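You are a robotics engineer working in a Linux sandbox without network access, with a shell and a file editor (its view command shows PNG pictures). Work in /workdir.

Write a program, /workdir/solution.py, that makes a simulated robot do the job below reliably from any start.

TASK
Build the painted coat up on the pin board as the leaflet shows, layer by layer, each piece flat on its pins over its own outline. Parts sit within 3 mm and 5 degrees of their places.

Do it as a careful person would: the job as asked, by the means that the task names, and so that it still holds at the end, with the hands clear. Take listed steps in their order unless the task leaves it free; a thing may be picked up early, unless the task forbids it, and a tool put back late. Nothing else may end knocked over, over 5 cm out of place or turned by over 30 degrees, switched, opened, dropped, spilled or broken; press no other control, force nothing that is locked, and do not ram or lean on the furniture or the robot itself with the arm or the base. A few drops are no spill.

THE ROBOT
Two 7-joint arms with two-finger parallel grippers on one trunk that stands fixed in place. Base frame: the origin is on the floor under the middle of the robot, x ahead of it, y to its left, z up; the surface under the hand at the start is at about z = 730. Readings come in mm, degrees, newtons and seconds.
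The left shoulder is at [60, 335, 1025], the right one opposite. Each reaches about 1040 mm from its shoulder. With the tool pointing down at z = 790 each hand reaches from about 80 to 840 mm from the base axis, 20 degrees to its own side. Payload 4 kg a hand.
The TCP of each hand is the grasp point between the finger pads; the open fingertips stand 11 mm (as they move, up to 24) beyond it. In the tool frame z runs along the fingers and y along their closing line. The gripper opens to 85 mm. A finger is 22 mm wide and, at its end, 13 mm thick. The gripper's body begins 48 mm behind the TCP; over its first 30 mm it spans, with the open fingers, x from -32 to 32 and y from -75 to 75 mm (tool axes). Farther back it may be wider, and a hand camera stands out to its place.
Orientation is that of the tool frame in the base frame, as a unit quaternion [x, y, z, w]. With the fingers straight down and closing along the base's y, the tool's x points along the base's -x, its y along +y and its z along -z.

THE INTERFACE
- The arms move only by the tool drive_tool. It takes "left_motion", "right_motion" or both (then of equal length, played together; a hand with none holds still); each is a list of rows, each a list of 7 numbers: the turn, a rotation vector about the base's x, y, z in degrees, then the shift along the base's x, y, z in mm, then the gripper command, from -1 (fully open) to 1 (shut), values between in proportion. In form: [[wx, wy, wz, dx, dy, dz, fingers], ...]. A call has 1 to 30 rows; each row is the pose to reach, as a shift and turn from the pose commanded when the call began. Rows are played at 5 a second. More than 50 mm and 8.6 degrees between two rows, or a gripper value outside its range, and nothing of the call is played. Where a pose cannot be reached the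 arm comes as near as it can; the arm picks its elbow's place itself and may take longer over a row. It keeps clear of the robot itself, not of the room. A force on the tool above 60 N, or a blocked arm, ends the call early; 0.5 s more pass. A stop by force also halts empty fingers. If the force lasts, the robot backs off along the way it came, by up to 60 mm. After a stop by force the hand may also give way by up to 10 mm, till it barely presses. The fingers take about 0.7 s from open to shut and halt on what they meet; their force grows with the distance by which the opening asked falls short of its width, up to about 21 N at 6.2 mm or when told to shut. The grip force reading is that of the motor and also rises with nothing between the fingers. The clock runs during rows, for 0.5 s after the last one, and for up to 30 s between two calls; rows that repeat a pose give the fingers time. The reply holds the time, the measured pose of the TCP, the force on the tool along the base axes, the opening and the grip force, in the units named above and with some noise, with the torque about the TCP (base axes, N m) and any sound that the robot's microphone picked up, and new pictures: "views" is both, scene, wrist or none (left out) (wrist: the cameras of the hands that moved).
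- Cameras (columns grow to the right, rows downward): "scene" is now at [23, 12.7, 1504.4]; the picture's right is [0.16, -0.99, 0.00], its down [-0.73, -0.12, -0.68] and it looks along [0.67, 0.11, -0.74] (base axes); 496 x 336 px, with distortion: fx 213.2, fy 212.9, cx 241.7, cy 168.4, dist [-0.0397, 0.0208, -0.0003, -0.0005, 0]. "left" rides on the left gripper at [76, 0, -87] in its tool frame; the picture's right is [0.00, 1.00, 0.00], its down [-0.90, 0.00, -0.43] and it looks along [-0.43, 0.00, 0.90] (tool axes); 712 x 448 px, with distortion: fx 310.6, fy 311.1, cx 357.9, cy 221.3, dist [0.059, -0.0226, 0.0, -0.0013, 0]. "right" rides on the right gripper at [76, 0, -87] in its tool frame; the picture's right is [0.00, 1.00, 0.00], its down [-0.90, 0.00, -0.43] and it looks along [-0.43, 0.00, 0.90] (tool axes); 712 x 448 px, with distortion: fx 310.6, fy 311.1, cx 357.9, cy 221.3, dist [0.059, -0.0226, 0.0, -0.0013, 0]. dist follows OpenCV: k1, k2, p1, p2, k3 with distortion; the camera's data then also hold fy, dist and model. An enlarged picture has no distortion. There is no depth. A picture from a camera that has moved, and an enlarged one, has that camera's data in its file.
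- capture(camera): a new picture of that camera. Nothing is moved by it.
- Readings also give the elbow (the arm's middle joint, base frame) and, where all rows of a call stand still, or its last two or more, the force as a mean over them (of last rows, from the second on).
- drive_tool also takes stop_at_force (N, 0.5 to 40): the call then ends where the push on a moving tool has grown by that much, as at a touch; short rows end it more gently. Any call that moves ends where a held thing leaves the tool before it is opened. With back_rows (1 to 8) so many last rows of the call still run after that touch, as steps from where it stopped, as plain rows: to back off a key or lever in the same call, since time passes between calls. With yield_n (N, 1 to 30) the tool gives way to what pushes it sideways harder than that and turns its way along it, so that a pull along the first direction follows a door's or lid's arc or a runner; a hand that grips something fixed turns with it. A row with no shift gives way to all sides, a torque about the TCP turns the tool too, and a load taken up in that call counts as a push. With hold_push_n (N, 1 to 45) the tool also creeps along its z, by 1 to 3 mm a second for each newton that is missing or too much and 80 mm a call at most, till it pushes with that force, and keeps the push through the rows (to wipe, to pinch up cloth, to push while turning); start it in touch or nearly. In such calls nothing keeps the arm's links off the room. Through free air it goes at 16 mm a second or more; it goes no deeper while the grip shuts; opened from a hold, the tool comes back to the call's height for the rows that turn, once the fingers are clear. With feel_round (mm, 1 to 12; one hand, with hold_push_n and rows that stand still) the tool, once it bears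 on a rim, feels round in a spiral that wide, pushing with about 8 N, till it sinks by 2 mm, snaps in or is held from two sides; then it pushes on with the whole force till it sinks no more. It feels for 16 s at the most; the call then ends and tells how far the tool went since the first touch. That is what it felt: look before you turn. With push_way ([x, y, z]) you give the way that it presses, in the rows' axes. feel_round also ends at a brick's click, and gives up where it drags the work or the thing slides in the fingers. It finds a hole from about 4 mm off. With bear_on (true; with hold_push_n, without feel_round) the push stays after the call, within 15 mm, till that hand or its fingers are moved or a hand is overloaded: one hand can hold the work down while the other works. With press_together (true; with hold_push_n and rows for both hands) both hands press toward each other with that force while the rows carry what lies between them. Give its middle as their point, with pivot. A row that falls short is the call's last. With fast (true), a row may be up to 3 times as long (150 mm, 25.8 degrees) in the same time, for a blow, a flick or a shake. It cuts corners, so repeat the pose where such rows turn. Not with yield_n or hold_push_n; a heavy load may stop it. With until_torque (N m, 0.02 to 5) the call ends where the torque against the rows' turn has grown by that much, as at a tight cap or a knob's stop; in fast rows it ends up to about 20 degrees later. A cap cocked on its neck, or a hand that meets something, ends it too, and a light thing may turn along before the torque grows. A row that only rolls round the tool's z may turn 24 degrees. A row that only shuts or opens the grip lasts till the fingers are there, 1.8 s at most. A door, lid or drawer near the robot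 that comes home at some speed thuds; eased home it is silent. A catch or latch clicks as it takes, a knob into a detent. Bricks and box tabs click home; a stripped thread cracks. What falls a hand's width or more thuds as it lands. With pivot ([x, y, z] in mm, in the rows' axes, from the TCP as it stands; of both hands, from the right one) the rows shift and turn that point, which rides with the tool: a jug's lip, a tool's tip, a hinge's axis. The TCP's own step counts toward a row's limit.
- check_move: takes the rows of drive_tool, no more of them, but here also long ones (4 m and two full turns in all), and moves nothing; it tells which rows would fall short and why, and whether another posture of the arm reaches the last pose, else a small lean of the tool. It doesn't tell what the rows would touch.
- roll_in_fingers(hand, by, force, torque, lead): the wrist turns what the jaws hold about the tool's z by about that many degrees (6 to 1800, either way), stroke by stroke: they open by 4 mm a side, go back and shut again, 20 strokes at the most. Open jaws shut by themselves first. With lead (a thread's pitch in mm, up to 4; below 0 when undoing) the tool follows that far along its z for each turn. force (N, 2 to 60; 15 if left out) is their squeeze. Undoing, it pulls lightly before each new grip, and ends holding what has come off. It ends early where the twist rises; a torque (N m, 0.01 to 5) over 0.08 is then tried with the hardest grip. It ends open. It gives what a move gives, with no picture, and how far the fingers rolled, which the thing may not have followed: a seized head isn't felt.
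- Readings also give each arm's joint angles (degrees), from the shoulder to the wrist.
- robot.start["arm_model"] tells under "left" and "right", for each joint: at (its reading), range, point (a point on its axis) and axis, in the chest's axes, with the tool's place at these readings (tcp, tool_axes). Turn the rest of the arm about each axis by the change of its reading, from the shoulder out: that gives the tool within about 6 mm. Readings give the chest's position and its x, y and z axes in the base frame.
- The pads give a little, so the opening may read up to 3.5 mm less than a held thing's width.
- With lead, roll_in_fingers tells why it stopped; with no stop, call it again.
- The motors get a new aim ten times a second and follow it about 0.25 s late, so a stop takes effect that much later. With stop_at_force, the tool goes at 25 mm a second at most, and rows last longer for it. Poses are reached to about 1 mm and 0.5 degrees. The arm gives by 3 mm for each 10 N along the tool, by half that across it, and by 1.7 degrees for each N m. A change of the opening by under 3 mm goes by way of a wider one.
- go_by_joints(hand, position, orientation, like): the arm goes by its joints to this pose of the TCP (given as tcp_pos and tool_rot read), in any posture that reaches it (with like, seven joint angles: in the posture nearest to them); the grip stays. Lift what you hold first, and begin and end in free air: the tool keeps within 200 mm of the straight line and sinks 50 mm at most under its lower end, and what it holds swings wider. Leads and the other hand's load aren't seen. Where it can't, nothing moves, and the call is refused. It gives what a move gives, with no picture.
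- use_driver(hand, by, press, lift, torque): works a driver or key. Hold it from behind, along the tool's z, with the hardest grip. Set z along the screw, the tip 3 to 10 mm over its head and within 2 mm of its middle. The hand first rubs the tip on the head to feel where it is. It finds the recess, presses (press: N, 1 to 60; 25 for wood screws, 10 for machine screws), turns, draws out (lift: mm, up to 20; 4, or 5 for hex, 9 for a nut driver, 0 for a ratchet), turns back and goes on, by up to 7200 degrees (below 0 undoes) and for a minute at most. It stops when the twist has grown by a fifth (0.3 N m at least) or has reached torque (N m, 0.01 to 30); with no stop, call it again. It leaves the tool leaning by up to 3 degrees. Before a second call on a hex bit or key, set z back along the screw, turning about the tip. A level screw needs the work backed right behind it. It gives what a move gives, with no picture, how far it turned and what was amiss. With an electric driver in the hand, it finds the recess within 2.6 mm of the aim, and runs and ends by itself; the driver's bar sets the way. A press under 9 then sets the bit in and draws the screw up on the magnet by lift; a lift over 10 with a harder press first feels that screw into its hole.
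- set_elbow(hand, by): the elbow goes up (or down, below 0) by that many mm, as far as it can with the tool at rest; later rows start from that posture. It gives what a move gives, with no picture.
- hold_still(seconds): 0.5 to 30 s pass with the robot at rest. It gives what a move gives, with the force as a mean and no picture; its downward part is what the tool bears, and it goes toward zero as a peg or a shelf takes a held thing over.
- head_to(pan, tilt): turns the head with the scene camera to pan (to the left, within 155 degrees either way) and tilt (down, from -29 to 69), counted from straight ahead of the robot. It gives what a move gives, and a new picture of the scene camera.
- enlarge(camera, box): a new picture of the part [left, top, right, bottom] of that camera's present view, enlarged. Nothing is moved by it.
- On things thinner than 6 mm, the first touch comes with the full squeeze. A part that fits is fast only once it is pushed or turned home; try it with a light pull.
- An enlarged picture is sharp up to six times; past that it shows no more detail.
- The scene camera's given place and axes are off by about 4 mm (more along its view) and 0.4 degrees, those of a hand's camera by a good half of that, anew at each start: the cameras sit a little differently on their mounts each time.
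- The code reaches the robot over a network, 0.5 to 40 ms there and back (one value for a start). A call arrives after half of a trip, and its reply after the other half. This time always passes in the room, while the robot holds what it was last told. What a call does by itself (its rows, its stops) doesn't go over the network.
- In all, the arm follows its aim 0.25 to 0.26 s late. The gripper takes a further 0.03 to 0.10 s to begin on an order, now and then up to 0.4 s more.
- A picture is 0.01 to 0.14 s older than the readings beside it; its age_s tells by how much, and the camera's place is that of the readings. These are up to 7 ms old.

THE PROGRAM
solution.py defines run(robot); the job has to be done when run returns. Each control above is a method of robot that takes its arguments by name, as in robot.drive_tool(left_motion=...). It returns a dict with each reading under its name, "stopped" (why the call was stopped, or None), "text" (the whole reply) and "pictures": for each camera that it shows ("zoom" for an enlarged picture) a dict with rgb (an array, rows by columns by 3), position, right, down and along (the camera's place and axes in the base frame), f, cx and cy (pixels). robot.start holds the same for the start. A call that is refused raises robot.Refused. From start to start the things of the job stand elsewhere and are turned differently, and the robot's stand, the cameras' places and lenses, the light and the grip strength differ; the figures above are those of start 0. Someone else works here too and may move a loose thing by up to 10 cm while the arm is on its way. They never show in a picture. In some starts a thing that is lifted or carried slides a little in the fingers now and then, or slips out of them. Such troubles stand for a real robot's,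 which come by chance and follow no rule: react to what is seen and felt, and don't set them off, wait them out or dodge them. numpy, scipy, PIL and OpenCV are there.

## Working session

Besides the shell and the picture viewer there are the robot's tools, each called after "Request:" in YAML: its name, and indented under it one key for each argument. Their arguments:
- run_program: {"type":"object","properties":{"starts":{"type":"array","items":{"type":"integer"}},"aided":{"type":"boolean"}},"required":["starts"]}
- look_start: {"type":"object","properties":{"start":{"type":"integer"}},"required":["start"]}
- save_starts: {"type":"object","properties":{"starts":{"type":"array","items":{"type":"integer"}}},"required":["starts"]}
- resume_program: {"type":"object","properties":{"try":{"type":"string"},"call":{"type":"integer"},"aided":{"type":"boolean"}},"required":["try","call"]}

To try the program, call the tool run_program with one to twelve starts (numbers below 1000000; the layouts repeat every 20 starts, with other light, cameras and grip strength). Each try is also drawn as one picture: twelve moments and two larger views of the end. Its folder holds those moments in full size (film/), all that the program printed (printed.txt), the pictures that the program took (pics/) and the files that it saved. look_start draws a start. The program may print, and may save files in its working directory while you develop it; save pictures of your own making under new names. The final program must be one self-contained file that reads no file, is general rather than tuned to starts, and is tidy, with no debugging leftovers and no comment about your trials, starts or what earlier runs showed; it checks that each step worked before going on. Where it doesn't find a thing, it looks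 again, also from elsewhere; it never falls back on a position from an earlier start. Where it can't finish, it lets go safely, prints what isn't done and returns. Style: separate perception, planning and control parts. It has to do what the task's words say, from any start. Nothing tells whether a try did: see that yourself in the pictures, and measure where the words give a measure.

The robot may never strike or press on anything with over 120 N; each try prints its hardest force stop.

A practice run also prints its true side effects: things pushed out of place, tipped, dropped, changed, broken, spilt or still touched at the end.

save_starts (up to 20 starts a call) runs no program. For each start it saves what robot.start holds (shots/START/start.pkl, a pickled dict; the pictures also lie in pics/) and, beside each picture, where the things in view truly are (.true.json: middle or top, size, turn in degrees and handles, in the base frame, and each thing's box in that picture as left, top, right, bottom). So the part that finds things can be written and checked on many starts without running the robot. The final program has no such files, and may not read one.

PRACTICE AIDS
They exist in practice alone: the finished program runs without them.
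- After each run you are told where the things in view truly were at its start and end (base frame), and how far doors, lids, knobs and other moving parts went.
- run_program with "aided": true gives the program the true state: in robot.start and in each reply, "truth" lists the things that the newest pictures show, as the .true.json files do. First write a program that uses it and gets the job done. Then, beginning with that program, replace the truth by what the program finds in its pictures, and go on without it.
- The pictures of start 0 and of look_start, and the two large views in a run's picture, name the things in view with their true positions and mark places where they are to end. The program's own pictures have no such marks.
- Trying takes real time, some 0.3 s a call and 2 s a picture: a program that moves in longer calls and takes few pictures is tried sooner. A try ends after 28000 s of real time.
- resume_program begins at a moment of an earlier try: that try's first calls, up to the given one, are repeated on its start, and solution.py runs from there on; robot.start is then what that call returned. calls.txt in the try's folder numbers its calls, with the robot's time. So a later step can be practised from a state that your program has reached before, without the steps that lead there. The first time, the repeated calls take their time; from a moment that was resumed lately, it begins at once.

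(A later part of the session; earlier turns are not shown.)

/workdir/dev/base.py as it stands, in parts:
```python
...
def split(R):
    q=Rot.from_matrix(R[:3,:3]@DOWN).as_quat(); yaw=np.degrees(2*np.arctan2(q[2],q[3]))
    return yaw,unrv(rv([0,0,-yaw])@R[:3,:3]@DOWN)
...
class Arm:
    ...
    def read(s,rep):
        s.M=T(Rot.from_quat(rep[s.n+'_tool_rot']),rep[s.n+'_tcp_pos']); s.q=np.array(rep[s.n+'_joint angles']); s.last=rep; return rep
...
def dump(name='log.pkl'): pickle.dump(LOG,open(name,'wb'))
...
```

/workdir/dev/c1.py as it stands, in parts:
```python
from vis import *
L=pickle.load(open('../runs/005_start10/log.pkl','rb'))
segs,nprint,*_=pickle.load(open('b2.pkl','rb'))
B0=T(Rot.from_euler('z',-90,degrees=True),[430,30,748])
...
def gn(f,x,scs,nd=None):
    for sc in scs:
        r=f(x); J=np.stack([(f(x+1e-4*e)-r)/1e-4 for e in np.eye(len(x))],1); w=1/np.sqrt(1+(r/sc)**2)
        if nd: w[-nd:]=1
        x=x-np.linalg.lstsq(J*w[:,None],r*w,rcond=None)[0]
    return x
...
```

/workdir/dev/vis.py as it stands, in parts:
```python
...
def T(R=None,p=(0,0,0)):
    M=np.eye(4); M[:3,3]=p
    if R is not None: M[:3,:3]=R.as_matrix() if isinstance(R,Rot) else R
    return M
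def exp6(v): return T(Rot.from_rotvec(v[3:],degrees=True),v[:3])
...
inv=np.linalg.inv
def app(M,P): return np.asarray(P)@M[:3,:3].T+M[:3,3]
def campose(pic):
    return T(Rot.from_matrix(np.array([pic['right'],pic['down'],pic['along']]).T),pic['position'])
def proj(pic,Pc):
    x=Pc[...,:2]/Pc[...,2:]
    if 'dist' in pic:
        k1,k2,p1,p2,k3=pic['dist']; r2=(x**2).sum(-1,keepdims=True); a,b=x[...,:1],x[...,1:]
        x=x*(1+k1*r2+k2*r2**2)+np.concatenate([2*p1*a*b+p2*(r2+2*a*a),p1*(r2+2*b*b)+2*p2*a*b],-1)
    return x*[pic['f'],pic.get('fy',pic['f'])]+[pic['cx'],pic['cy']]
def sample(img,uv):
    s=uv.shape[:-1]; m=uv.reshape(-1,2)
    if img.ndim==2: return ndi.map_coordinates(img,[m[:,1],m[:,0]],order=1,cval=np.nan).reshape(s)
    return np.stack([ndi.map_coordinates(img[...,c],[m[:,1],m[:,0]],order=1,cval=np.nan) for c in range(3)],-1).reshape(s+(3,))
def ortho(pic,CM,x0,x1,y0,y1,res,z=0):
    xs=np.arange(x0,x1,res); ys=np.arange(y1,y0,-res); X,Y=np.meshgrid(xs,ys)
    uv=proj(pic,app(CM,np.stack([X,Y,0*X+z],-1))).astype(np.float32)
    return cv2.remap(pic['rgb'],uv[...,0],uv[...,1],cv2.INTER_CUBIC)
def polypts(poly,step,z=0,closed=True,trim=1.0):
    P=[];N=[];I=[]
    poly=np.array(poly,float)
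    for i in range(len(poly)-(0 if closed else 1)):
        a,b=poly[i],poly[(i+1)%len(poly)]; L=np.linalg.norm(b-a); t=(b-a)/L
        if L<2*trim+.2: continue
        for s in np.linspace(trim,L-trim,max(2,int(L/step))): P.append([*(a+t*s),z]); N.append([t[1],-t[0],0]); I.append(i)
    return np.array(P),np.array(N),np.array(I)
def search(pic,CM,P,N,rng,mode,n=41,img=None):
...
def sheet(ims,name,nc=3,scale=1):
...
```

View /workdir/dev/a.png

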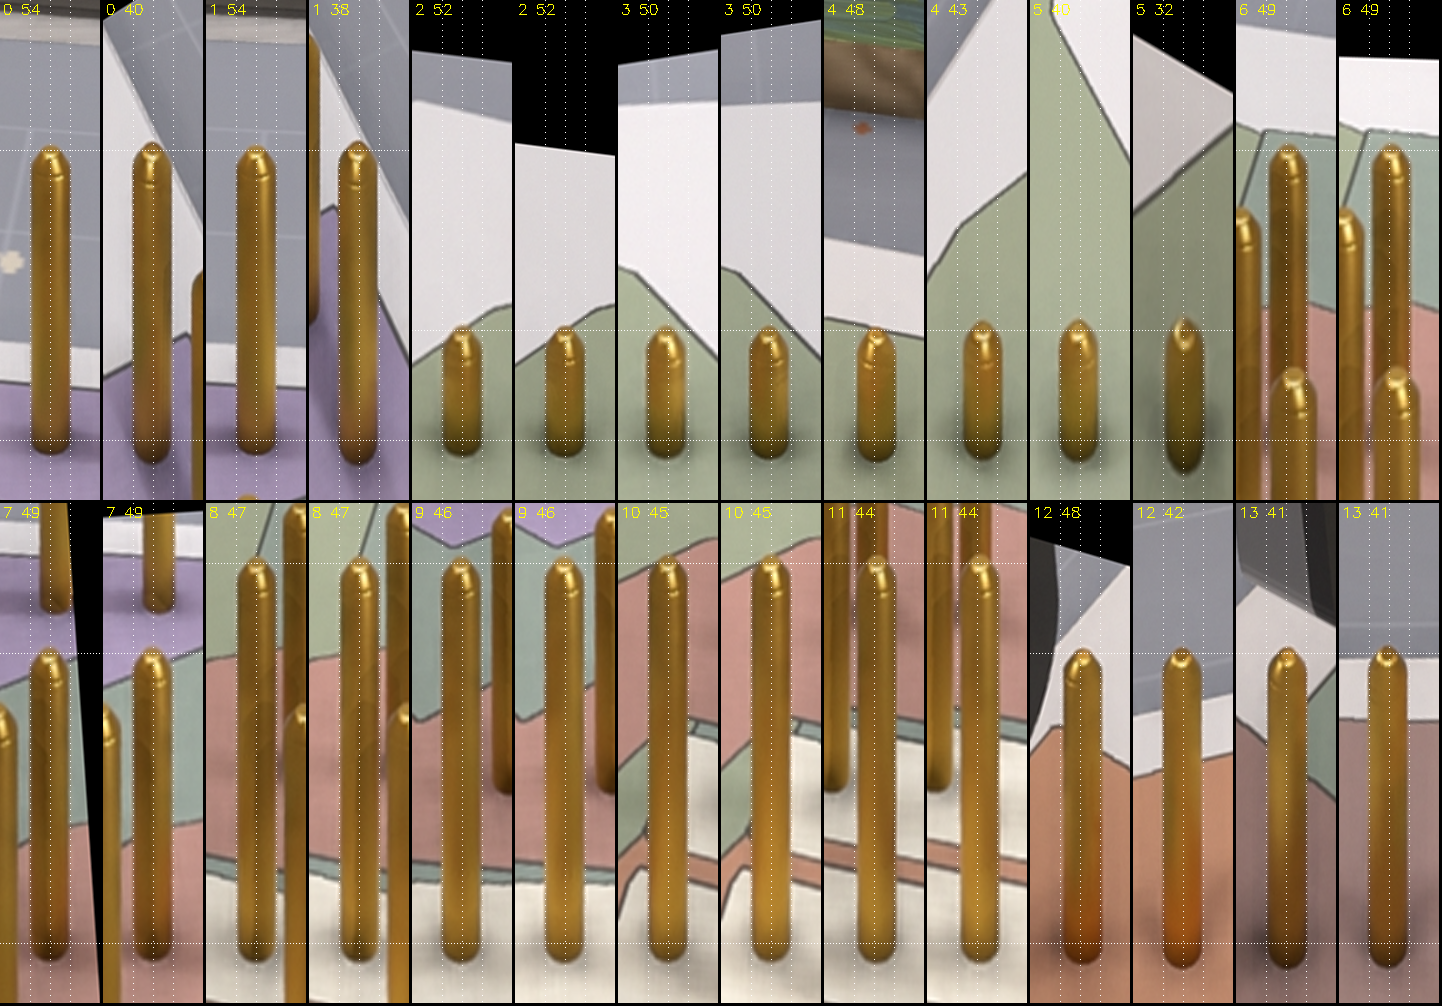

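```bash
cd /workdir/dev; cat > c3.py <<'EOF'
from vis import *
exec(open('c1.py').read().split('GL={}')[0])
segs,nprint,X=pickle.load(open('c1.pkl','rb')); CM,pins,H=pickle.load(open('c2.pkl','rb'))
for k,p in enumerate(pins):
    A=[];b=[];W=[]
    for i in CM:
        if L[i]['tag']!='pins': continue
        c=inv(CM[i])[:3,3]; d=np.r_[p-c[:2]]; el=np.degrees(np.arctan2(np.linalg.norm(d),c[2])); d/=np.linalg.norm(d)
        us=np.arange(-3,3.001,.05); u,z=np.meshgrid(us,np.arange(2,H[k]-3,.5))
        Q=np.stack([p[0]+u*d[1],p[1]-u*d[0],z],-1); v=sample(L[i]['pic']['rgb'].astype(float),proj(L[i]['pic'],app(CM[i],Q)))
        if np.isnan(v).any(): continue
        g=ndi.gaussian_filter1d(v[...,2],2,axis=1,order=1)
        l=us[g[:,:40].argmin(1)]; r=us[80+g[:,80:].argmax(1)]; ok=(abs(r-l-4)<.4)&(g[:,:40].min(1)<-1.5)&(g[:,80:].max(1)>1.5)
        if ok.sum()>5: A.append([d[1],-d[0]]); b.append(np.mean((l+r)[ok])/2); W.append(np.mean((r-l)[ok]))
    A=np.array(A); b=np.array(b); c=np.linalg.lstsq(A,b,rcond=None)[0]; pins[k]=p+c
    print(k,pins[k],c,len(b),np.std(A@c-b).round(3),np.mean(W).round(2))
pickle.dump((pins,H),open('c3.pkl','wb'))
# piece orthophotos
tr={t['name']:t for e in L for t in e['truth']}
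out={}; ims=[]
for n,t in tr.items():
    ix=[i for i,e in enumerate(L) if e['tag']==n]
    if not ix: continue
    h=L[ix[0]]['hand']; x=X[h]; dz=x[8]+748-750
    c=np.array(t['centre'],float); c[2]=t['foot_top_z'][1]+dz
    # the board's frame defines the world of this hand
    Wd=B0@exp6(x[6:12])@T(None,[0,0,-2])@inv(B0)
    c[2]-=dz; Pm=Wd@T(Rot.from_euler('z',t['yaw'],degrees=True),c)
    sx,sy=t['size'][:2]; out[n]=(ix,{i:inv(campose(L[i]['pic'])@exp6(x[:6]))@Pm for i in ix},sx,sy)
pickle.dump(out,open('c3b.pkl','wb'))
EOF
python3 c3.py
cat > c4.py <<'EOF'
from vis import *
L=pickle.load(open('../runs/005_start10/log.pkl','rb')); out=pickle.load(open('c3b.pkl','rb'))
res=.1; polys={}; ims=[]
for n,(ix,CM,sx,sy) in out.items():
    use=ix[1:-2] if len(ix)>3 else ix[:1]
    x0,x1,y0,y1=-sx/2-5,sx/2+5,-sy/2-5,sy/2+5
    O=[ortho(L[i]['pic'],CM[i],x0,x1,y0,y1,res).astype(float) for i in use]
    Wt=[ndi.binary_erosion(o.sum(2)>0,iterations=12,border_value=1)[...,None] for o in O]
    o=(sum(a*w for a,w in zip(O,Wt))/np.maximum(sum(w*1. for w in Wt),1)).astype(np.uint8)
    polys[n]=(o,x0,y1); print(n,o.shape,x0,y1)
pickle.dump(polys,open('c4.pkl','wb'))
def grid(n,s):
    o,x0,y1=polys[n]; o=cv2.resize(np.clip((o/255.)**.7*255,0,255).astype(np.uint8),None,fx=s,fy=s,interpolation=cv2.INTER_AREA)
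    for x in range(-100,101,10):
        u=int(round((x-x0)/res*s))
        if 0<=u<o.shape[1]: o[::5,u]=(0,255,255); cv2.putText(o,str(x),(u+1,10),0,.35,(0,255,255))
        v=int(round((y1-x)/res*s))
        if 0<=v<o.shape[0]: o[v,::5]=(0,255,255); cv2.putText(o,str(x),(0,v-1),0,.35,(0,255,255))
    return o
N=list(polys)
big=[n for n in N if out[n][3]>80]
g=[grid(n,.55) for n in big]; h=max(i.shape[0] for i in g)
cv2.imwrite('a.png',np.hstack([np.pad(i,((0,h-i.shape[0]),(0,4),(0,0))) for i in g])[...,::-1]); print(big)
g=[grid(n,.9) for n in N if n not in big]; h=max(i.shape[0] for i in g)
cv2.imwrite('b.png',np.hstack([np.pad(i,((0,h-i.shape[0]),(0,4),(0,0))) for i in g])[...,::-1])
EOF
python3 c4.py
```

```text
0 [ 1.29 90.82] [ 0.04 -0.18] 6 0.012 3.89
1 [14.21 90.83] [-0.04 -0.17] 6 0.014 3.89
2 [-53.28  57.07] [ 0.09 -0.3 ] 8 0.019 3.91
3 [47.96 55.91] [-0.29 -0.34] 10 0.018 3.91
4 [-53.33 -19.41] [0.42 0.34] 6 0.026 3.85
5 [ 54.71 -16.09] [-0.16  0.16] 6 0.01 3.92
6 [-13.93  45.81] [ 0.19 -0.06] 12 0.017 3.9
7 [17.01 44.14] [-0.11 -0.11] 13 0.014 3.88
8 [-13.95  25.  ] [ 0.05 -0.13] 12 0.016 3.88
9 [13.64 24.99] [-0.11 -0.14] 12 0.01 3.89
10 [-18.46   8.69] [-0.09  0.06] 12 0.019 3.9
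11 [-5.5   8.67] [0.25 0.05] 12 0.014 3.9
12 [-26.27 -80.24] [0.23 0.38] 6 0.021 3.87
13 [ 19.81 -75.73] [0.18 0.27] 6 0.029 3.87
left olive sleeve (1430, 580, 3) -29.0 71.5
right olive sleeve (1350, 560, 3) -28.0 67.5
olive underlayer (1970, 760, 3) -38.0 98.5
chestnut checked skirt panel (1390, 580, 3) -29.0 69.5
brown checked skirt panel (1390, 490, 3) -24.5 69.5
chestnut bodice (550, 1010, 3) -50.5 27.5
violet collar (320, 380, 3) -19.0 16.0
cream belt ties (930, 360, 3) -18.0 46.5
cream belt (240, 560, 3) -28.0 12.0
['left olive sleeve', 'right olive sleeve', 'olive underlayer', 'chestnut checked skirt panel', 'brown checked skirt panel', 'cream belt ties']
```

View /workdir/dev/a.png

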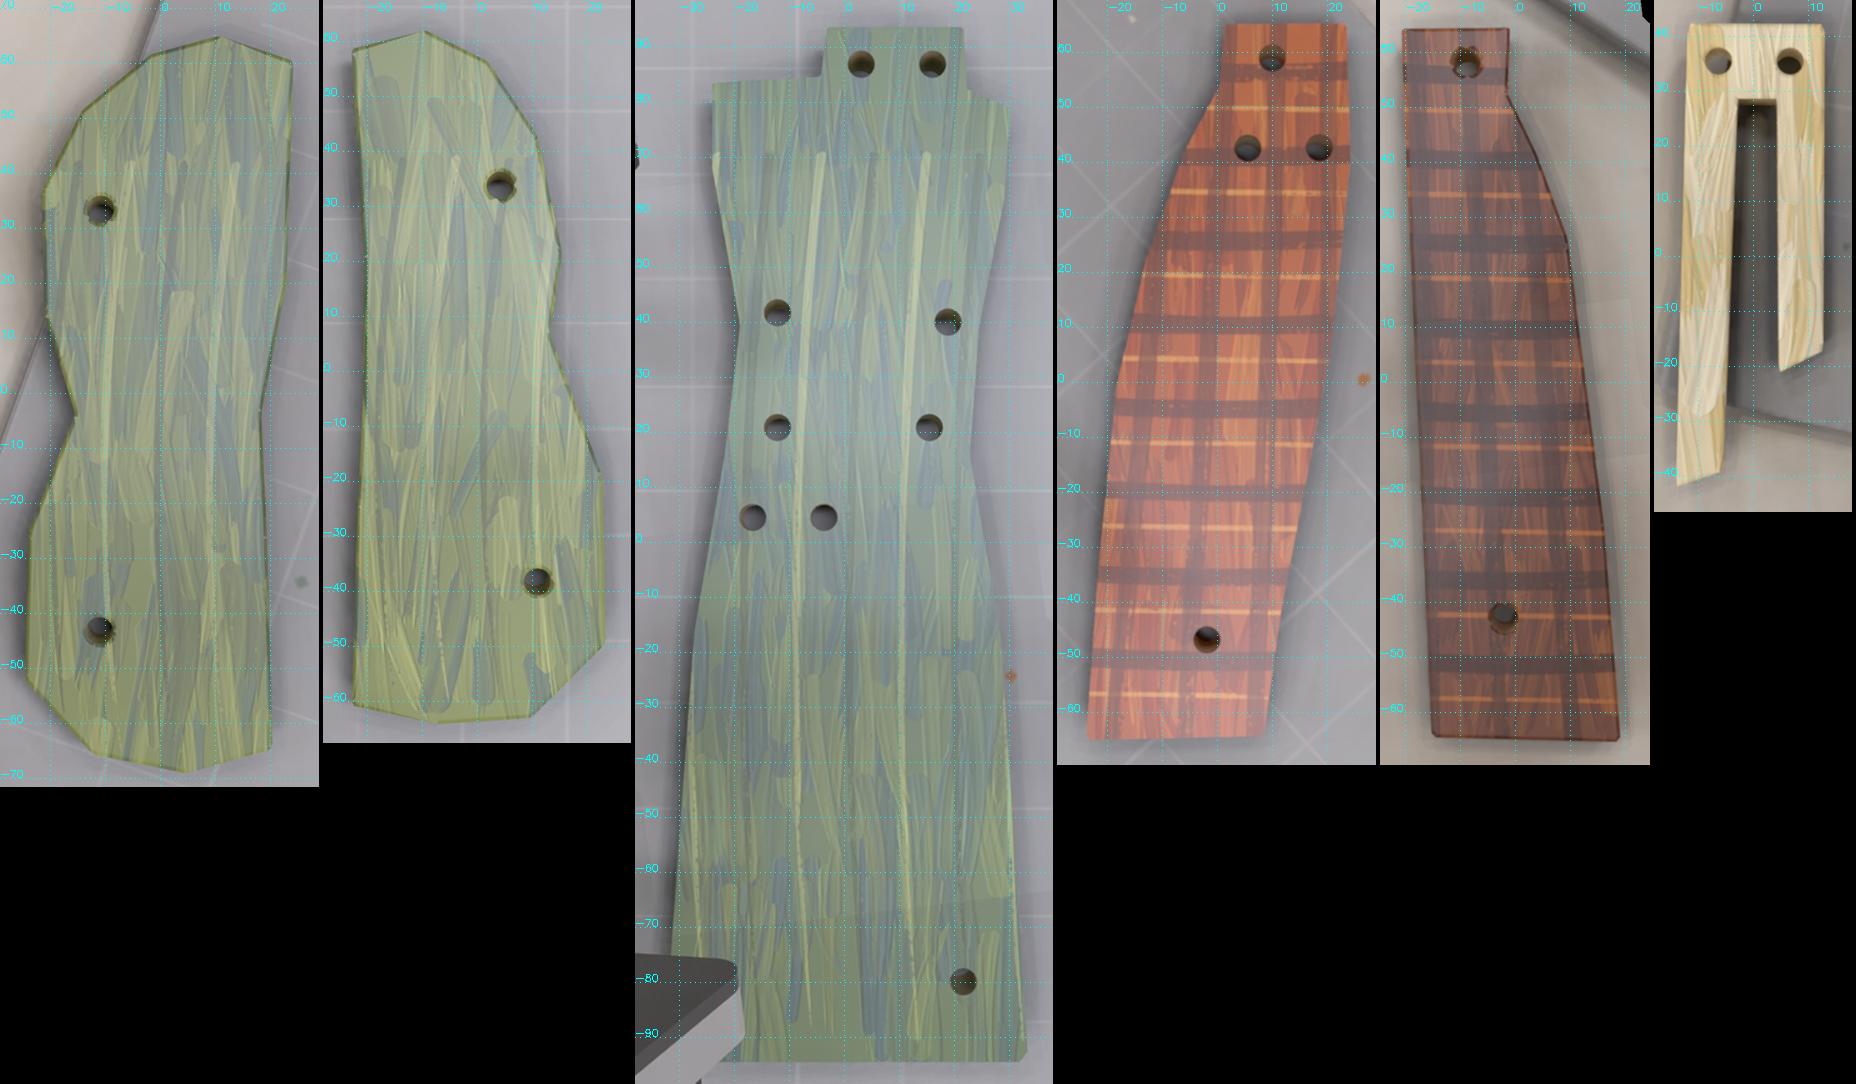

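View /workdir/dev/b.png

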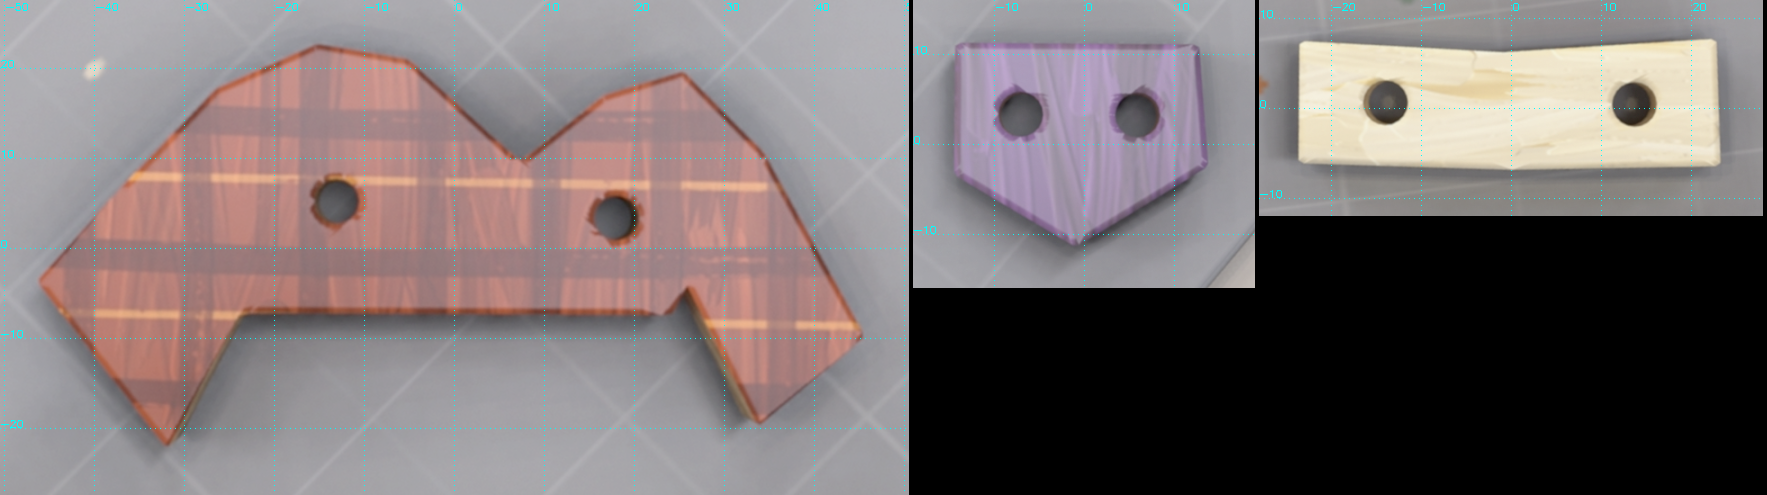

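```bash
cd /workdir/dev; cat > c5.py <<'EOF'
from vis import *
exec(open('c1.py').read().split('views={')[0])
out=pickle.load(open('c3b.pkl','rb')); pins,H=pickle.load(open('c3.pkl','rb'))
def a(px,x0,y1,ox,s): return [((u-ox)*.1/s+x0,y1-v*.1/s) for u,v in px]
D={
'left olive sleeve':(a([(222,37),(152,52),(81,110),(42,192),(46,316),(75,413),(30,535),(26,680),(95,753),(184,773),(272,749),(261,401),(285,286),(292,62)],-29,71.5,0,.55),a([(100,210),(100,630)],-29,71.5,0,.55),[2,4]),
'right olive sleeve':(a([(424,30),(353,49),(366,238),(353,705),(432,723),(530,717),(604,645),(602,476),(549,336),(561,253),(535,134),(487,61)],-28,67.5,323,.55),a([(500,185),(538,582)],-28,67.5,323,.55),[3,5]),
'olive underlayer':(a([(827,27),(821,76),(712,83),(712,165),(739,318),(730,440),(690,652),(664,1050),(672,1061),(1020,1061),(1027,1050),(1005,652),(970,457),(977,313),(1006,180),(1009,107),(968,90),(962,27)],-38,98.5,635,.55),a([(861,64),(932,64),(777,312),(947,322),(777,428),(929,428),(752,517),(824,517),(963,981)],-38,98.5,635,.55),[0,1,6,7,8,9,10,11,13]),
'chestnut checked skirt panel':(a([(1224,23),(1218,92),(1183,148),(1146,250),(1115,389),(1087,739),(1264,737),(1290,568),(1322,405),(1351,150),(1346,23)],-29,69.5,1057,.55),a([(1272,58),(1247,148),(1319,148),(1206,640)],-29,69.5,1057,.55),[8,10,11,12]),
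'brown checked skirt panel':(a([(1402,29),(1413,330),(1432,737),(1620,741),(1604,514),(1569,243),(1542,173),(1507,95),(1509,28)],-24.5,69.5,1380,.55),a([(1466,62),(1503,617)],-24.5,69.5,1380,.55),[9,13]),
'cream belt ties':(a([(1688,23),(1677,487),(1721,472),(1737,99),(1776,99),(1780,372),(1824,350),(1824,23)],-18,46.5,1654,.55),a([(1717,61),(1789,61)],-18,46.5,1654,.55),[10,11]),
'chestnut bodice':(a([(317,44),(217,89),(38,281),(168,446),(241,315),(667,315),(689,287),(759,424),(863,337),(763,152),(684,72),(605,95),(523,160),(408,60)],-50.5,27.5,0,.9),a([(337,201),(616,218)],-50.5,27.5,0,.9),[6,7]),
'violet collar':(a([(955,43),(954,173),(1075,245),(1208,165),(1199,43)],-19,16,913,.9),a([(1021,114),(1137,115)],-19,16,913,.9),[0,1]),
'cream belt':(a([(1300,41),(1298,163),(1510,170),(1720,166),(1717,39),(1510,52)],-28,12,1259,.9),a([(1386,102),(1634,103)],-28,12,1259,.9),[8,9])}
def circ(pic,CM,c):
    th=np.linspace(0,2*np.pi,48,endpoint=False); N=np.c_[np.cos(th),np.sin(th),0*th]
    g=np.log(pic['rgb'].astype(float).max(2)+10); r=2.45
    for _ in range(3):
        off,ok,b=search(pic,CM,np.r_[c,0]+N*r,N,.7,'rise',img=g)
        if ok.sum()<20: return None
        x=gn(lambda x:(N[:,:2]@x[:2]+x[2]-off)[ok],np.zeros(3),[.3,.15,.1]); c=c+x[:2]; r+=x[2]
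    return c,r
res={}
for n,(poly,holes,pi) in D.items():
    ix,CM,sx,sy=out[n]; use=ix[:-2]; poly=np.array(poly); holes=np.array(holes)
    if n=='olive underlayer': use=use+[ix[-2]]
    for it in range(3):
        P,N,I=polypts(poly,.7,trim=.8); offs=[]
        for i in use:
            pic=L[i]['pic']; g=np.log(pic['rgb'].astype(float)+10); ch=g-g.mean(2,keepdims=True)
            if 'cream' in n: ch=np.concatenate([g[...,:2]*.7,ch[...,2:]],2)
            off,ok,b=search(pic,CM[i],P,N,1.,'abs',img=ch if 'cream' in n else np.sqrt(pic['rgb'].astype(float))*0+pic['rgb'].astype(float))
            c=inv(CM[i])[:3,3]; ok&=((c-P)*N).sum(1)<(12 if i!=ix[-2] else -5); ok&=b>np.median(b)*.3
            offs.append(np.where(ok,off,np.nan))
        med=np.nanmedian(offs,0); lines=[]
        for k in range(len(poly)):
            A,B=poly[k],poly[(k+1)%len(poly)]; m=(I==k)&~np.isnan(med); t=(B-A)/np.linalg.norm(B-A); nn=np.array([t[1],-t[0]]); c=np.zeros(2)
            if m.sum()>3:
                S=(P[m,:2]-A)@t/np.linalg.norm(B-A); c=gn(lambda c:np.r_[c[0]*(1-S)+c[1]*S-med[m],.3*(c[0]-c[1])],c,[.5,.2,.1],1); r=med[m]-(c[0]*(1-S)+c[1]*S)
                if it==2 and np.percentile(abs(r),85)>.12: print('   ',n,k,A,B,r[::max(1,len(r)//14)])
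            lines.append((nn,c,A,B))
        new=[]
        for k in range(len(poly)):
            (n0,c0,_,_),(n1,c1,_,_)=lines[k-1],lines[k]
            new.append(poly[k]+np.linalg.lstsq(np.r_[[n0,n1],np.eye(2)*.05],[c0[1],c1[0],0,0],rcond=None)[0])
        poly=np.array(new)
    hh=[]
    for c in holes:
        r=[circ(L[i]['pic'],CM[i],c) for i in use]; r=[x for x in r if x]; hh.append(np.r_[np.mean([x[0] for x in r],0),np.mean([x[1] for x in r])])
    hh=np.array(hh); q=pins[pi]
    z=lambda p:p[:,0]+1j*p[:,1]
    zh,zq=z(hh),z(q); s=np.vdot(zh-zh.mean(),zq-zq.mean())/np.vdot(zh-zh.mean(),zh-zh.mean()); rot=s/abs(s)
    tf=lambda p:(z(p)-zh.mean())*rot+zq.mean(); zp=tf(poly); pb=np.c_[zp.real,zp.imag]
    print(n,'scale %.4f rot %.2f'%(abs(s),np.degrees(np.angle(s))),'r',hh[:,2],'res',abs(tf(hh)-zq),'size',np.ptp(pb,axis=0))
    res[n]=(pb,pi)
pickle.dump(res,open('c5.pkl','wb'))
segs,nprint,X=pickle.load(open('c1.pkl','rb'))
for n,(pb,pi) in res.items():
    P,N,I=polypts(pb,1); A=[];b=[]
    for p,nn in zip(P,N):
        for s in segs[:nprint]:
            t=s[1]-s[0]; l=np.linalg.norm(t); t/=l; u=(p[:2]-s[0])@t; d=(s[0]+t*u-p[:2])@nn[:2]
            if 0<u<l and abs(t@nn[:2])<.06 and abs(d)<.8 and np.linalg.norm(s[0]+t*u-p[:2])<.8: A.append([nn[0],nn[1],np.cross(p-P.mean(0),nn)[2]*np.pi/180,1]); b.append(d)
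    if b: c=gn(lambda c:np.array(A)@c-b,np.zeros(4),[.5,.2,.1]); print(n,len(b),'vs print',c,np.median(abs(np.array(A)@c-b)).round(3))
EOF
python3 c5.py 2>&1 | grep -v -i -e warn -e nanmed
```

```text
    left olive sleeve 1 [-1.02 61.84] [-13.31  52.25] [ 0.18  0.18 -0.14 -0.49 -0.48 -0.52 -0.53 -0.19  0.13  0.09  0.06  0.08  0.05  0.05  0.05  0.01  0.    0.   -0.03 -0.02 -0.04 -0.07]
    left olive sleeve 2 [-13.31  52.25] [-20.79  36.45] [ 0.31  0.43  0.13  0.51  0.51 -0.09 -0.13 -0.16 -0.13 -0.08 -0.06 -0.1  -0.09 -0.05 -0.07  0.02 -0.02 -0.02  0.01  0.02  0.04  0.05  0.09  0.08]
    left olive sleeve 4 [-20.26  15.04] [-15.14  -4.9 ] [ 0.24  0.1  -0.01 -0.08 -0.13 -0.19 -0.1   0.28  0.23 -0.42  0.11  0.06 -0.03 -0.08  0.21]
    left olive sleeve 7 [-23.89 -51.6 ] [-11.81 -65.69] [ 0.11  0.1   0.4   0.33  0.04  0.03 -0.02 -0.04 -0.08 -0.08 -0.1  -0.13 -0.15 -0.18  0.11 -0.21 -0.24 -0.26  0.02 -0.32 -0.02  0.26  0.24  0.22  0.2   0.16]
    left olive sleeve 10 [ 20.6  -64.58] [18.4  -0.81] [-0.1   0.01 -0.58  0.05  0.07  0.07 -0.53  0.24  0.23  0.29  0.21 -0.37 -0.54 -0.59 -0.07 -0.14]
    left olive sleeve 12 [22.42 20.11] [23.76 60.58] [-0.02  0.67  0.03  0.35 -0.05 -0.02 -0.03  0.62 -0.03 -0.03 -0.05 -0.02 -0.04  0.6   0.53]
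    left olive sleeve 13 [23.76 60.58] [10.65 64.98] [ 0.09  0.07  0.06  0.09  0.1  -0.46 -0.17 -0.38 -0.34 -0.12 -0.09 -0.23 -0.17 -0.03  0.16  0.17  0.21  0.01  0.13]
left olive sleeve scale 0.9982 rot 0.11 r [2.47 2.41] res [0.07 0.07] size [ 47.42 134.07]
    right olive sleeve 0 [-9.15 61.89] [-22.23  58.58] [ 0.2   0.1   0.01 -0.04  0.11  0.09 -0.11 -0.14 -0.17 -0.   -0.25 -0.27 -0.06 -0.09 -0.11  0.17  0.18  0.19  0.18]
    right olive sleeve 2 [-19.74  18.72] [-22.28 -60.82] [ 0.19  0.1  -0.05 -0.28 -0.32 -0.16 -0.14  0.11  0.23  0.13 -0.03 -0.01  0.01 -0.04  0.37]
    right olive sleeve 6 [ 23.41 -49.42] [ 22.61 -19.48] [-0.07 -0.04 -0.04  0.01  0.01  0.03  0.03  0.05  0.06  0.1  -0.22 -0.55 -0.54 -0.14]
    right olive sleeve 7 [ 22.61 -19.48] [12.49  6.52] [ 0.22  0.22  0.23  0.25  0.3  -0.28  0.13  0.4  -0.17 -0.19 -0.1  -0.12 -0.09 -0.07 -0.02  0.01  0.02  0.06  0.11  0.13]
    right olive sleeve 9 [14.82 21.62] [10.33 42.54] [ 0.58  0.61 -0.03 -0.04  0.3  -0.04 -0.1  -0.02  0.08  0.27  0.52 -0.   -0.04 -0.02  0.01]
    right olive sleeve 10 [10.33 42.54] [ 1.16 56.78] [ 0.03  0.02  0.02 -0.01 -0.   -0.02  0.   -0.02 -0.04  0.3  -0.05 -0.06 -0.08 -0.08  0.24  0.57  0.55  0.23  0.21 -0.11 -0.13 -0.09 -0.07  0.42]
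    right olive sleeve 11 [ 1.16 56.78] [-9.15 61.89] [ 0.    0.02 -0.31 -0.31  0.01  0.01  0.03  0.03  0.02  0.02  0.03 -0.31 -0.62 -0.28  0.03  0.03]
right olive sleeve scale 0.9994 rot 0.01 r [2.44 2.38] res [0.02 0.02] size [ 45.7  126.04]
    olive underlayer 2 [-23.73  83.5 ] [-23.88  67.43] [ 0.26  0.21  0.15  0.21 -0.33 -0.37 -0.35 -0.   -0.   -0.02 -0.01 -0.02 -0.37 -0.34 -0.07 -0.08 -0.05 -0.    0.13  0.11  0.06  0.08]
    olive underlayer 6 [-27.35 -17.29] [-32.7  -92.45] [-0.   -0.03 -0.03  0.02 -0.03  0.03 -0.    0.   -0.01  0.04  0.01  0.02 -0.38 -0.4  -0.18 -0.18]
    olive underlayer 10 [ 32.7  -93.31] [ 28.76 -19.02] [ 0.62 -0.31 -0.19 -0.02  0.04  0.01 -0.03  0.02  0.07 -0.67  0.15  0.04  0.03 -0.06  0.1  -0.15]
    olive underlayer 14 [29.41 64.23] [29.55 79.23] [-0.23 -0.16 -0.11 -0.05 -0.02  0.01  0.08  0.11  0.16  0.19  0.24  0.32  0.45  0.46  0.24 -0.02 -0.12 -0.2  -0.27 -0.34 -0.42]
    olive underlayer 16 [22.32 82.29] [21.7  93.63] [-0.02 -0.04 -0.05 -0.03  0.31  0.3   0.12  0.03  0.01  0.02  0.01 -0.02 -0.04 -0.05]
olive underlayer scale 0.9983 rot -0.02 r [2.37 2.37 2.38 2.38 2.37 2.37 2.4  2.37 2.37] res [0.18 0.17 0.04 0.05 0.04 0.05 0.08 0.11 0.09] size [ 65.41 188.21]
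    chestnut checked skirt panel 4 [-18.63  -2.42] [-23.98 -64.99] [-0.18 -0.17 -0.09 -0.04  0.02  0.06  0.13  0.15  0.14  0.12  0.07 -0.   -0.06 -0.11 -0.18]
chestnut checked skirt panel scale 0.9948 rot -0.27 r [2.36 2.32 2.35 2.33] res [0.16 0.08 0.14 0.38] size [ 48.83 130.05]
brown checked skirt panel scale 0.9995 rot -0.25 r [2.54 2.69] res [0.02 0.02] size [ 39.48 129.91]
cream belt ties scale 0.9923 rot -0.02 r [2.38 2.34] res [0.05 0.05] size [27.16 84.27]
    chestnut bodice 1 [-26.8   17.56] [-46.57  -3.57] [-0.08 -0.09 -0.06 -0.05 -0.03  0.01  0.01  0.03  0.04  0.12  0.11  0.1   0.09  0.07  0.06  0.01 -0.02 -0.06 -0.1  -0.13 -0.15]
    chestnut bodice 2 [-46.57  -3.57] [-31.98 -22.32] [-0.03 -0.01  0.02  0.05 -0.03 -0.01 -0.62  0.    0.02  0.03 -0.61 -0.64 -0.    0.03  0.03  0.   -0.06]
    chestnut bodice 7 [ 33.88 -19.7 ] [45.51 -9.75] [ 0.02  0.03  0.03  0.04  0.05  0.07  0.08 -0.24 -0.23 -0.21 -0.16 -0.15 -0.12 -0.08 -0.02 -0.    0.02  0.05  0.03  0.1   0.07]
    chestnut bodice 8 [45.51 -9.75] [34.51 10.25] [ 0.01 -0.56  0.01  0.01  0.   -0.01 -0.    0.01  0.    0.01 -0.01  0.    0.02 -0.58  0.   -0.54]
    chestnut bodice 9 [34.51 10.25] [25.27 19.77] [-0.41 -0.4  -0.41  0.15  0.12  0.1   0.1   0.08  0.09 -0.49 -0.51 -0.5  -0.52  0.02  0.01  0.    0.01 -0.02]
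    chestnut bodice 10 [25.27 19.77] [16.5 16.2] [-0.09 -0.02  0.04  0.1   0.16 -0.36 -0.3   0.37  0.43 -0.13 -0.06 -0.01  0.05]
    chestnut bodice 13 [-6.15 21.11] [-15.27  22.66] [ 0.01  0.01 -0.59 -0.59  0.01  0.01  0.01  0.   -0.58  0.01  0.01 -0.   -0.01]
chestnut bodice scale 0.9977 rot 0.29 r [2.37 2.37] res [0.04 0.04] size [92.11 45.06]
    violet collar 1 [-13.76  -2.93] [ -1.76 -11.12] [ 0.04  0.66 -0.07 -0.11 -0.17 -0.19  0.44  0.41  0.38 -0.37  0.28 -0.45  0.19  0.16 -0.57  0.06  0.02 -0.04 -0.07 -0.72]
    violet collar 2 [ -1.76 -11.12] [13.1  -2.07] [ 0.43  0.45  0.05 -0.07 -0.06  0.61 -0.05  0.62 -0.04 -0.05  0.62 -0.03 -0.04 -0.02 -0.02 -0.02 -0.02  0.66  0.65 -0.01  0.67  0.    0.01  0.04]
violet collar scale 0.9940 rot 0.52 r [2.45 2.44] res [0.04 0.04] size [26.89 21.77]
cream belt scale 0.9965 rot 0.40 r [2.4  2.39] res [0.05 0.05] size [46.96 14.76]
left olive sleeve 173 vs print [-0.62  0.07 -0.08 -0.13] 0.128
right olive sleeve 162 vs print [ 0.39  0.07 -0.52 -0.1 ] 0.082
olive underlayer 80 vs print [ 0.28 -0.    0.33 -0.16] 0.029
chestnut checked skirt panel 199 vs print [ 0.15  0.44 -0.02 -0.12] 0.031
brown checked skirt panel 192 vs print [-0.31  0.13 -0.23 -0.08] 0.053
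cream belt ties 224 vs print [ 0.16  0.09  0.3  -0.08] 0.061
chestnut bodice 184 vs print [-0.02  0.01 -0.03 -0.09] 0.102
violet collar 81 vs print [ 0.02 -0.02 -0.19  0.51] 0.022
```

```bash
cd /workdir/dev; python3 - <<'EOF'
s=open('c5.py').read()
s=s.replace("""off,ok,b=search(pic,CM[i],P,N,1.,'abs',img=ch if 'cream' in n else np.sqrt(pic['rgb'].astype(float))*0+pic['rgb'].astype(float))""",
"""g=np.log(pic['rgb'].astype(float)+15); w={'olive':[0,1,-1],'chest':[1,-.5,-.5],'brown':[1,-1,0],'viole':[.5,-1,.5],'cream':[1,1,-1]}[[k for k in ('olive','chest','brown','viole','cream') if k in n][0]]
            f=g@np.array(w)
            if 'cream' not in n:
                inner=sample(f,proj(pic,app(CM[i],P-N*1.5))); f=np.minimum(f,np.nanmedian(inner)*1.15)
            if 'brown' in n: f=-np.maximum(pic['rgb'][...,2].astype(float),0)
            off,ok,b=search(pic,CM[i],P-[0,0,bev],N,1.,'fall',img=f)""")
s=s.replace("ix,CM,sx,sy=out[n];","ix,CM,sx,sy=out[n]; bev=0 if n in('olive underlayer','chestnut checked skirt panel','cream belt ties') else .6;")
s=s.replace("rot=s/abs(s)","rot=s/abs(s)*(.998 if 'olive' in n else .9965)")
s=s.replace("(1115,389),(1087,739)","(1115,389),(1100,550),(1087,739)").replace("(1009,107),(968,90)","(1009,105),(968,90)")
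s=s.replace(">.12: print",">.15: print")
open('c6.py','w').write(s)
EOF
python3 c6.py 2>&1 | grep -v -i -e warn -e nanmed; python3 -c "
from vis import *
res=pickle.load(open('c5.pkl','rb')); pins,H=pickle.load(open('c3.pkl','rb'))
im=cv2.imread('ortho.png'); f=lambda p:np.int32(np.round((np.array(p)-[-85,110])/[.125,-.125]*16))
for n,(p,pi) in res.items():
    cv2.polylines(im,[f(p)],True,(255,0,0) if 'olive' in n else (0,0,255),1,cv2.LINE_AA,4); print(n,np.round(p,1).tolist())
for p in pins: cv2.circle(im,tuple(f(p)),int(2.4/.125*16),(0,255,0),1,cv2.LINE_AA,4)
cv2.imwrite('a.png',cv2.resize(im,None,fx=.7,fy=.7,interpolation=cv2.INTER_AREA))
"
```

```text
left olive sleeve scale 0.9982 rot 0.11 r [2.47 2.41] res [0.01 0.01] size [ 48.82 134.29]
    right olive sleeve 2 [-20.45  18.11] [-22.98 -60.95] [ 0.27  0.06 -0.02 -0.26 -0.23 -0.09 -0.01  0.02  0.15  0.14 -0.05 -0.02  0.05  0.02]
right olive sleeve scale 0.9994 rot 0.01 r [2.44 2.38] res [0.05 0.05] size [ 46.44 126.37]
    olive underlayer 2 [-23.53  83.45] [-23.74  65.25] [ 0.59  0.56  0.63  0.59  0.21  0.   -0.03 -0.08 -0.13 -0.14 -0.04 -0.07 -0.09 -0.19 -0.24 -0.3  -0.31 -0.05  0.41  0.46  0.41  0.42  0.3   0.09  0.03]
    olive underlayer 4 [-19.09  39.21] [-21.6   17.26] [-0.16 -0.06  0.01  0.04  0.02  0.03 -0.   -0.05 -0.01  0.06  0.04  0.01  0.04 -0.02 -0.32 -0.61]
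    olive underlayer 6 [-27.66 -18.05] [-32.83 -92.27] [ 0.01 -0.02  0.02 -0.   -0.03  0.02 -0.04 -0.04 -0.2   0.05  0.07  0.08 -0.4   0.02 -0.67  0.07]
    olive underlayer 7 [-32.83 -92.27] [-31.15 -94.58] [-0.77 -0.01  0.01  0.02]
    olive underlayer 13 [24.48 39.28] [29.12 61.93] [-0.52 -0.61 -0.62  0.09  0.04  0.02 -0.01 -0.04  0.02  0.05 -0.03  0.05 -0.02  0.03  0.02 -0.02 -0.07]
olive underlayer scale 0.9983 rot -0.02 r [2.37 2.37 2.38 2.38 2.37 2.37 2.4  2.37 2.37] res [0.06 0.04 0.02 0.05 0.02 0.04 0.03 0.07 0.13] size [ 66.01 187.88]
chestnut checked skirt panel scale 0.9948 rot -0.27 r [2.36 2.32 2.35 2.33] res [0.04 0.01 0.07 0.13] size [ 48.58 129.68]
brown checked skirt panel scale 0.9995 rot -0.25 r [2.54 2.69] res [0.15 0.15] size [ 39.45 129.83]
cream belt ties scale 0.9923 rot -0.02 r [2.38 2.34] res [0.03 0.03] size [27.09 83.96]
    chestnut bodice 1 [-26.86  17.76] [-46.76  -3.69] [-0.13 -0.16 -0.17 -0.13 -0.04  0.06  0.05  0.07  0.11  0.21  0.16  0.09  0.12  0.11  0.   -0.02 -0.05 -0.1  -0.1  -0.06 -0.05]
chestnut bodice scale 0.9977 rot 0.29 r [2.37 2.37] res [0.02 0.02] size [92.26 45.25]
violet collar scale 0.9940 rot 0.52 r [2.45 2.44] res [0.02 0.02] size [28.42 22.79]
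cream belt scale 0.9965 rot 0.40 r [2.4  2.39] res [0. 0.] size [46.95 14.77]
left olive sleeve 171 vs print [-0.13  0.04  0.   -0.31] 0.038
right olive sleeve 160 vs print [ 0.09  0.02 -0.09 -0.25] 0.051
olive underlayer 90 vs print [ 0.11 -0.08  0.14 -0.02] 0.026
chestnut checked skirt panel 198 vs print [ 0.07  0.14  0.02 -0.16] 0.056
brown checked skirt panel 192 vs print [-0.29  0.08 -0.23 -0.07] 0.052
cream belt ties 223 vs print [ 0.13 -0.13  0.33 -0.1 ] 0.076
chestnut bodice 196 vs print [-0.04  0.01 -0.   -0.14] 0.059
violet collar 86 vs print [-0.   -0.03 -0.05 -0.18] 0.037
left olive sleeve [[-31.8, 88.8], [-44.2, 85.4], [-56.6, 75.4], [-64.1, 60.6], [-63.4, 37.8], [-58.0, 19.8], [-66.4, -1.5], [-67.0, -28.5], [-54.5, -42.1], [-37.5, -45.5], [-21.7, -41.0], [-23.8, 21.0], [-19.4, 43.4], [-18.2, 84.3]]
right olive sleeve [[34.4, 84.2], [20.8, 80.8], [23.4, 39.2], [20.8, -38.7], [36.9, -42.1], [53.6, -41.0], [67.2, -27.3], [66.7, 2.6], [57.1, 28.9], [59.2, 43.5], [54.9, 64.7], [45.7, 78.6]]
olive underlayer [[-4.8, 97.7], [-6.2, 88.7], [-25.2, 87.5], [-25.6, 70.0], [-20.9, 43.3], [-23.5, 21.2], [-29.4, -13.5], [-34.7, -88.2], [-33.4, -90.2], [30.0, -90.1], [31.3, -88.1], [26.8, -14.6], [21.0, 19.6], [22.6, 43.5], [27.2, 65.8], [28.4, 83.0], [20.5, 86.3], [19.8, 97.6]]
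chestnut checked skirt panel [[-22.4, 31.3], [-23.6, 20.2], [-29.8, 8.8], [-37.3, -12.2], [-42.5, -34.1], [-45.8, -64.2], [-48.4, -98.4], [-16.0, -97.9], [-12.1, -71.7], [-3.9, -29.9], [0.2, 6.1], [-0.5, 31.2]]
brown checked skirt panel [[1.7, 31.6], [3.8, -23.1], [6.8, -97.2], [41.2, -98.2], [38.3, -58.4], [31.8, -6.7], [26.5, 8.2], [21.1, 19.8], [21.5, 31.7]]
cream belt ties [[-24.1, 15.5], [-26.2, -68.5], [-17.6, -65.6], [-14.8, 1.8], [-8.0, 1.8], [-7.7, -47.9], [0.6, -43.8], [0.8, 15.5]]
chestnut bodice [[-16.2, 63.4], [-27.7, 58.3], [-47.4, 36.8], [-32.7, 18.1], [-24.4, 33.2], [23.2, 33.3], [25.3, 36.3], [33.1, 21.2], [44.9, 31.1], [33.5, 51.5], [24.5, 60.5], [15.8, 58.0], [6.4, 50.4], [-6.2, 61.8]]
violet collar [[-6.1, 98.8], [-6.2, 84.0], [7.5, 76.0], [22.3, 85.1], [21.0, 98.8]]
cream belt [[-23.6, 31.8], [-23.6, 18.2], [-0.0, 17.6], [23.3, 18.2], [22.7, 32.4], [-1.1, 30.7]]
```

View /workdir/dev/a.png

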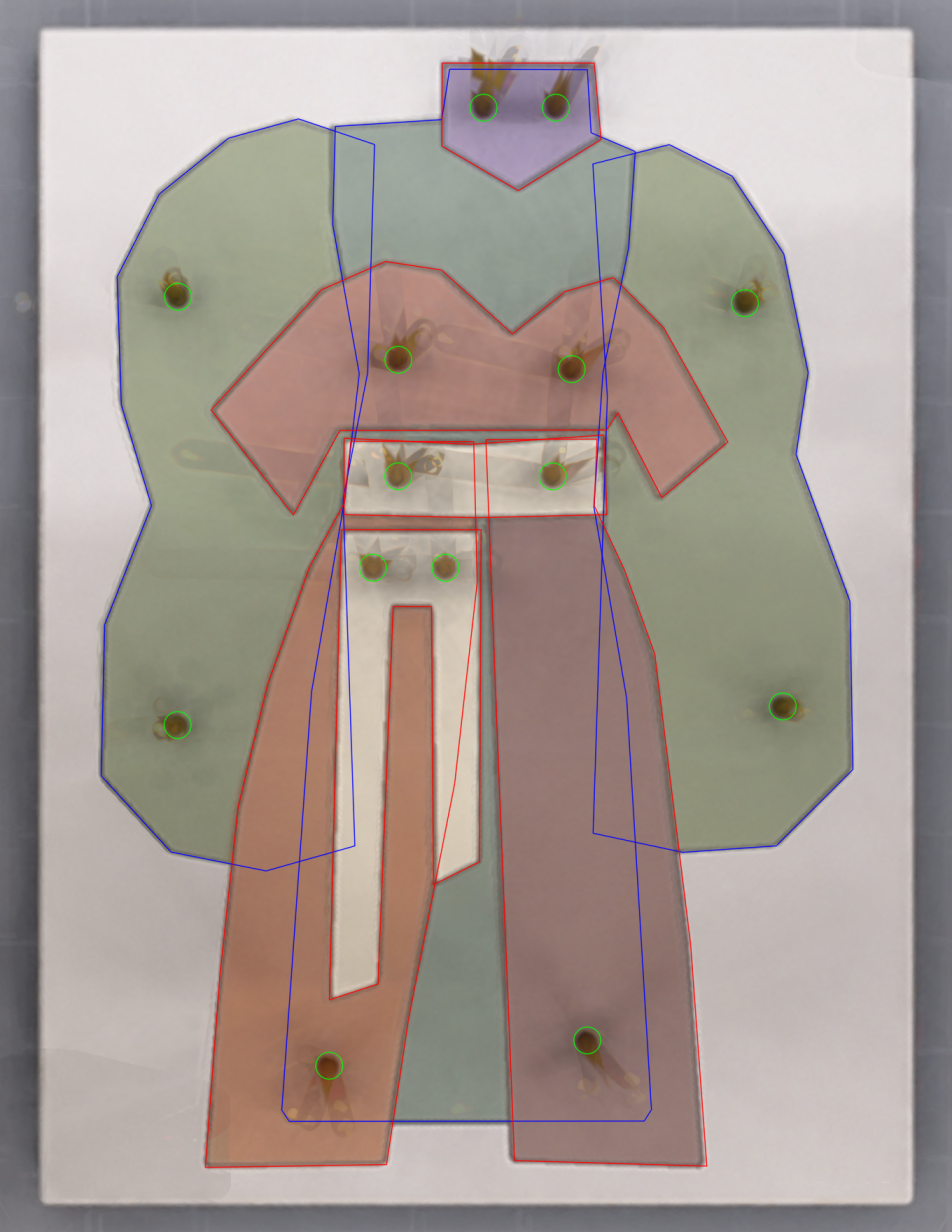

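```bash
cd /workdir/dev; python3 -c "
from vis import *
ims=[]
for s,z in ((4,730),(4,0),(2,730),(2,0)):
    d=pickle.load(open(f'../shots/{s}/start.pkl','rb')); pic=d['pictures']['scene']
    B=T(Rot.from_euler('z',-90,degrees=True),[0,0,z])
    o=ortho(pic,inv(campose(pic))@B,-1000,900,0,1400,2.5)
    for k in range(-1000,1500,200):
        u=int((k+1000)/2.5); v=int((1400-k)/2.5)
        if u<o.shape[1]: o[::4,u]=255; cv2.putText(o,str(-k),(u,10),0,.35,(0,255,255))
        if 0<=v<o.shape[0]: o[v,::4]=255; cv2.putText(o,str(k),(0,v),0,.35,(0,255,255))
    ims.append(o)
sheet(ims,'a.png',2)
"
```

```text
(no output)
```

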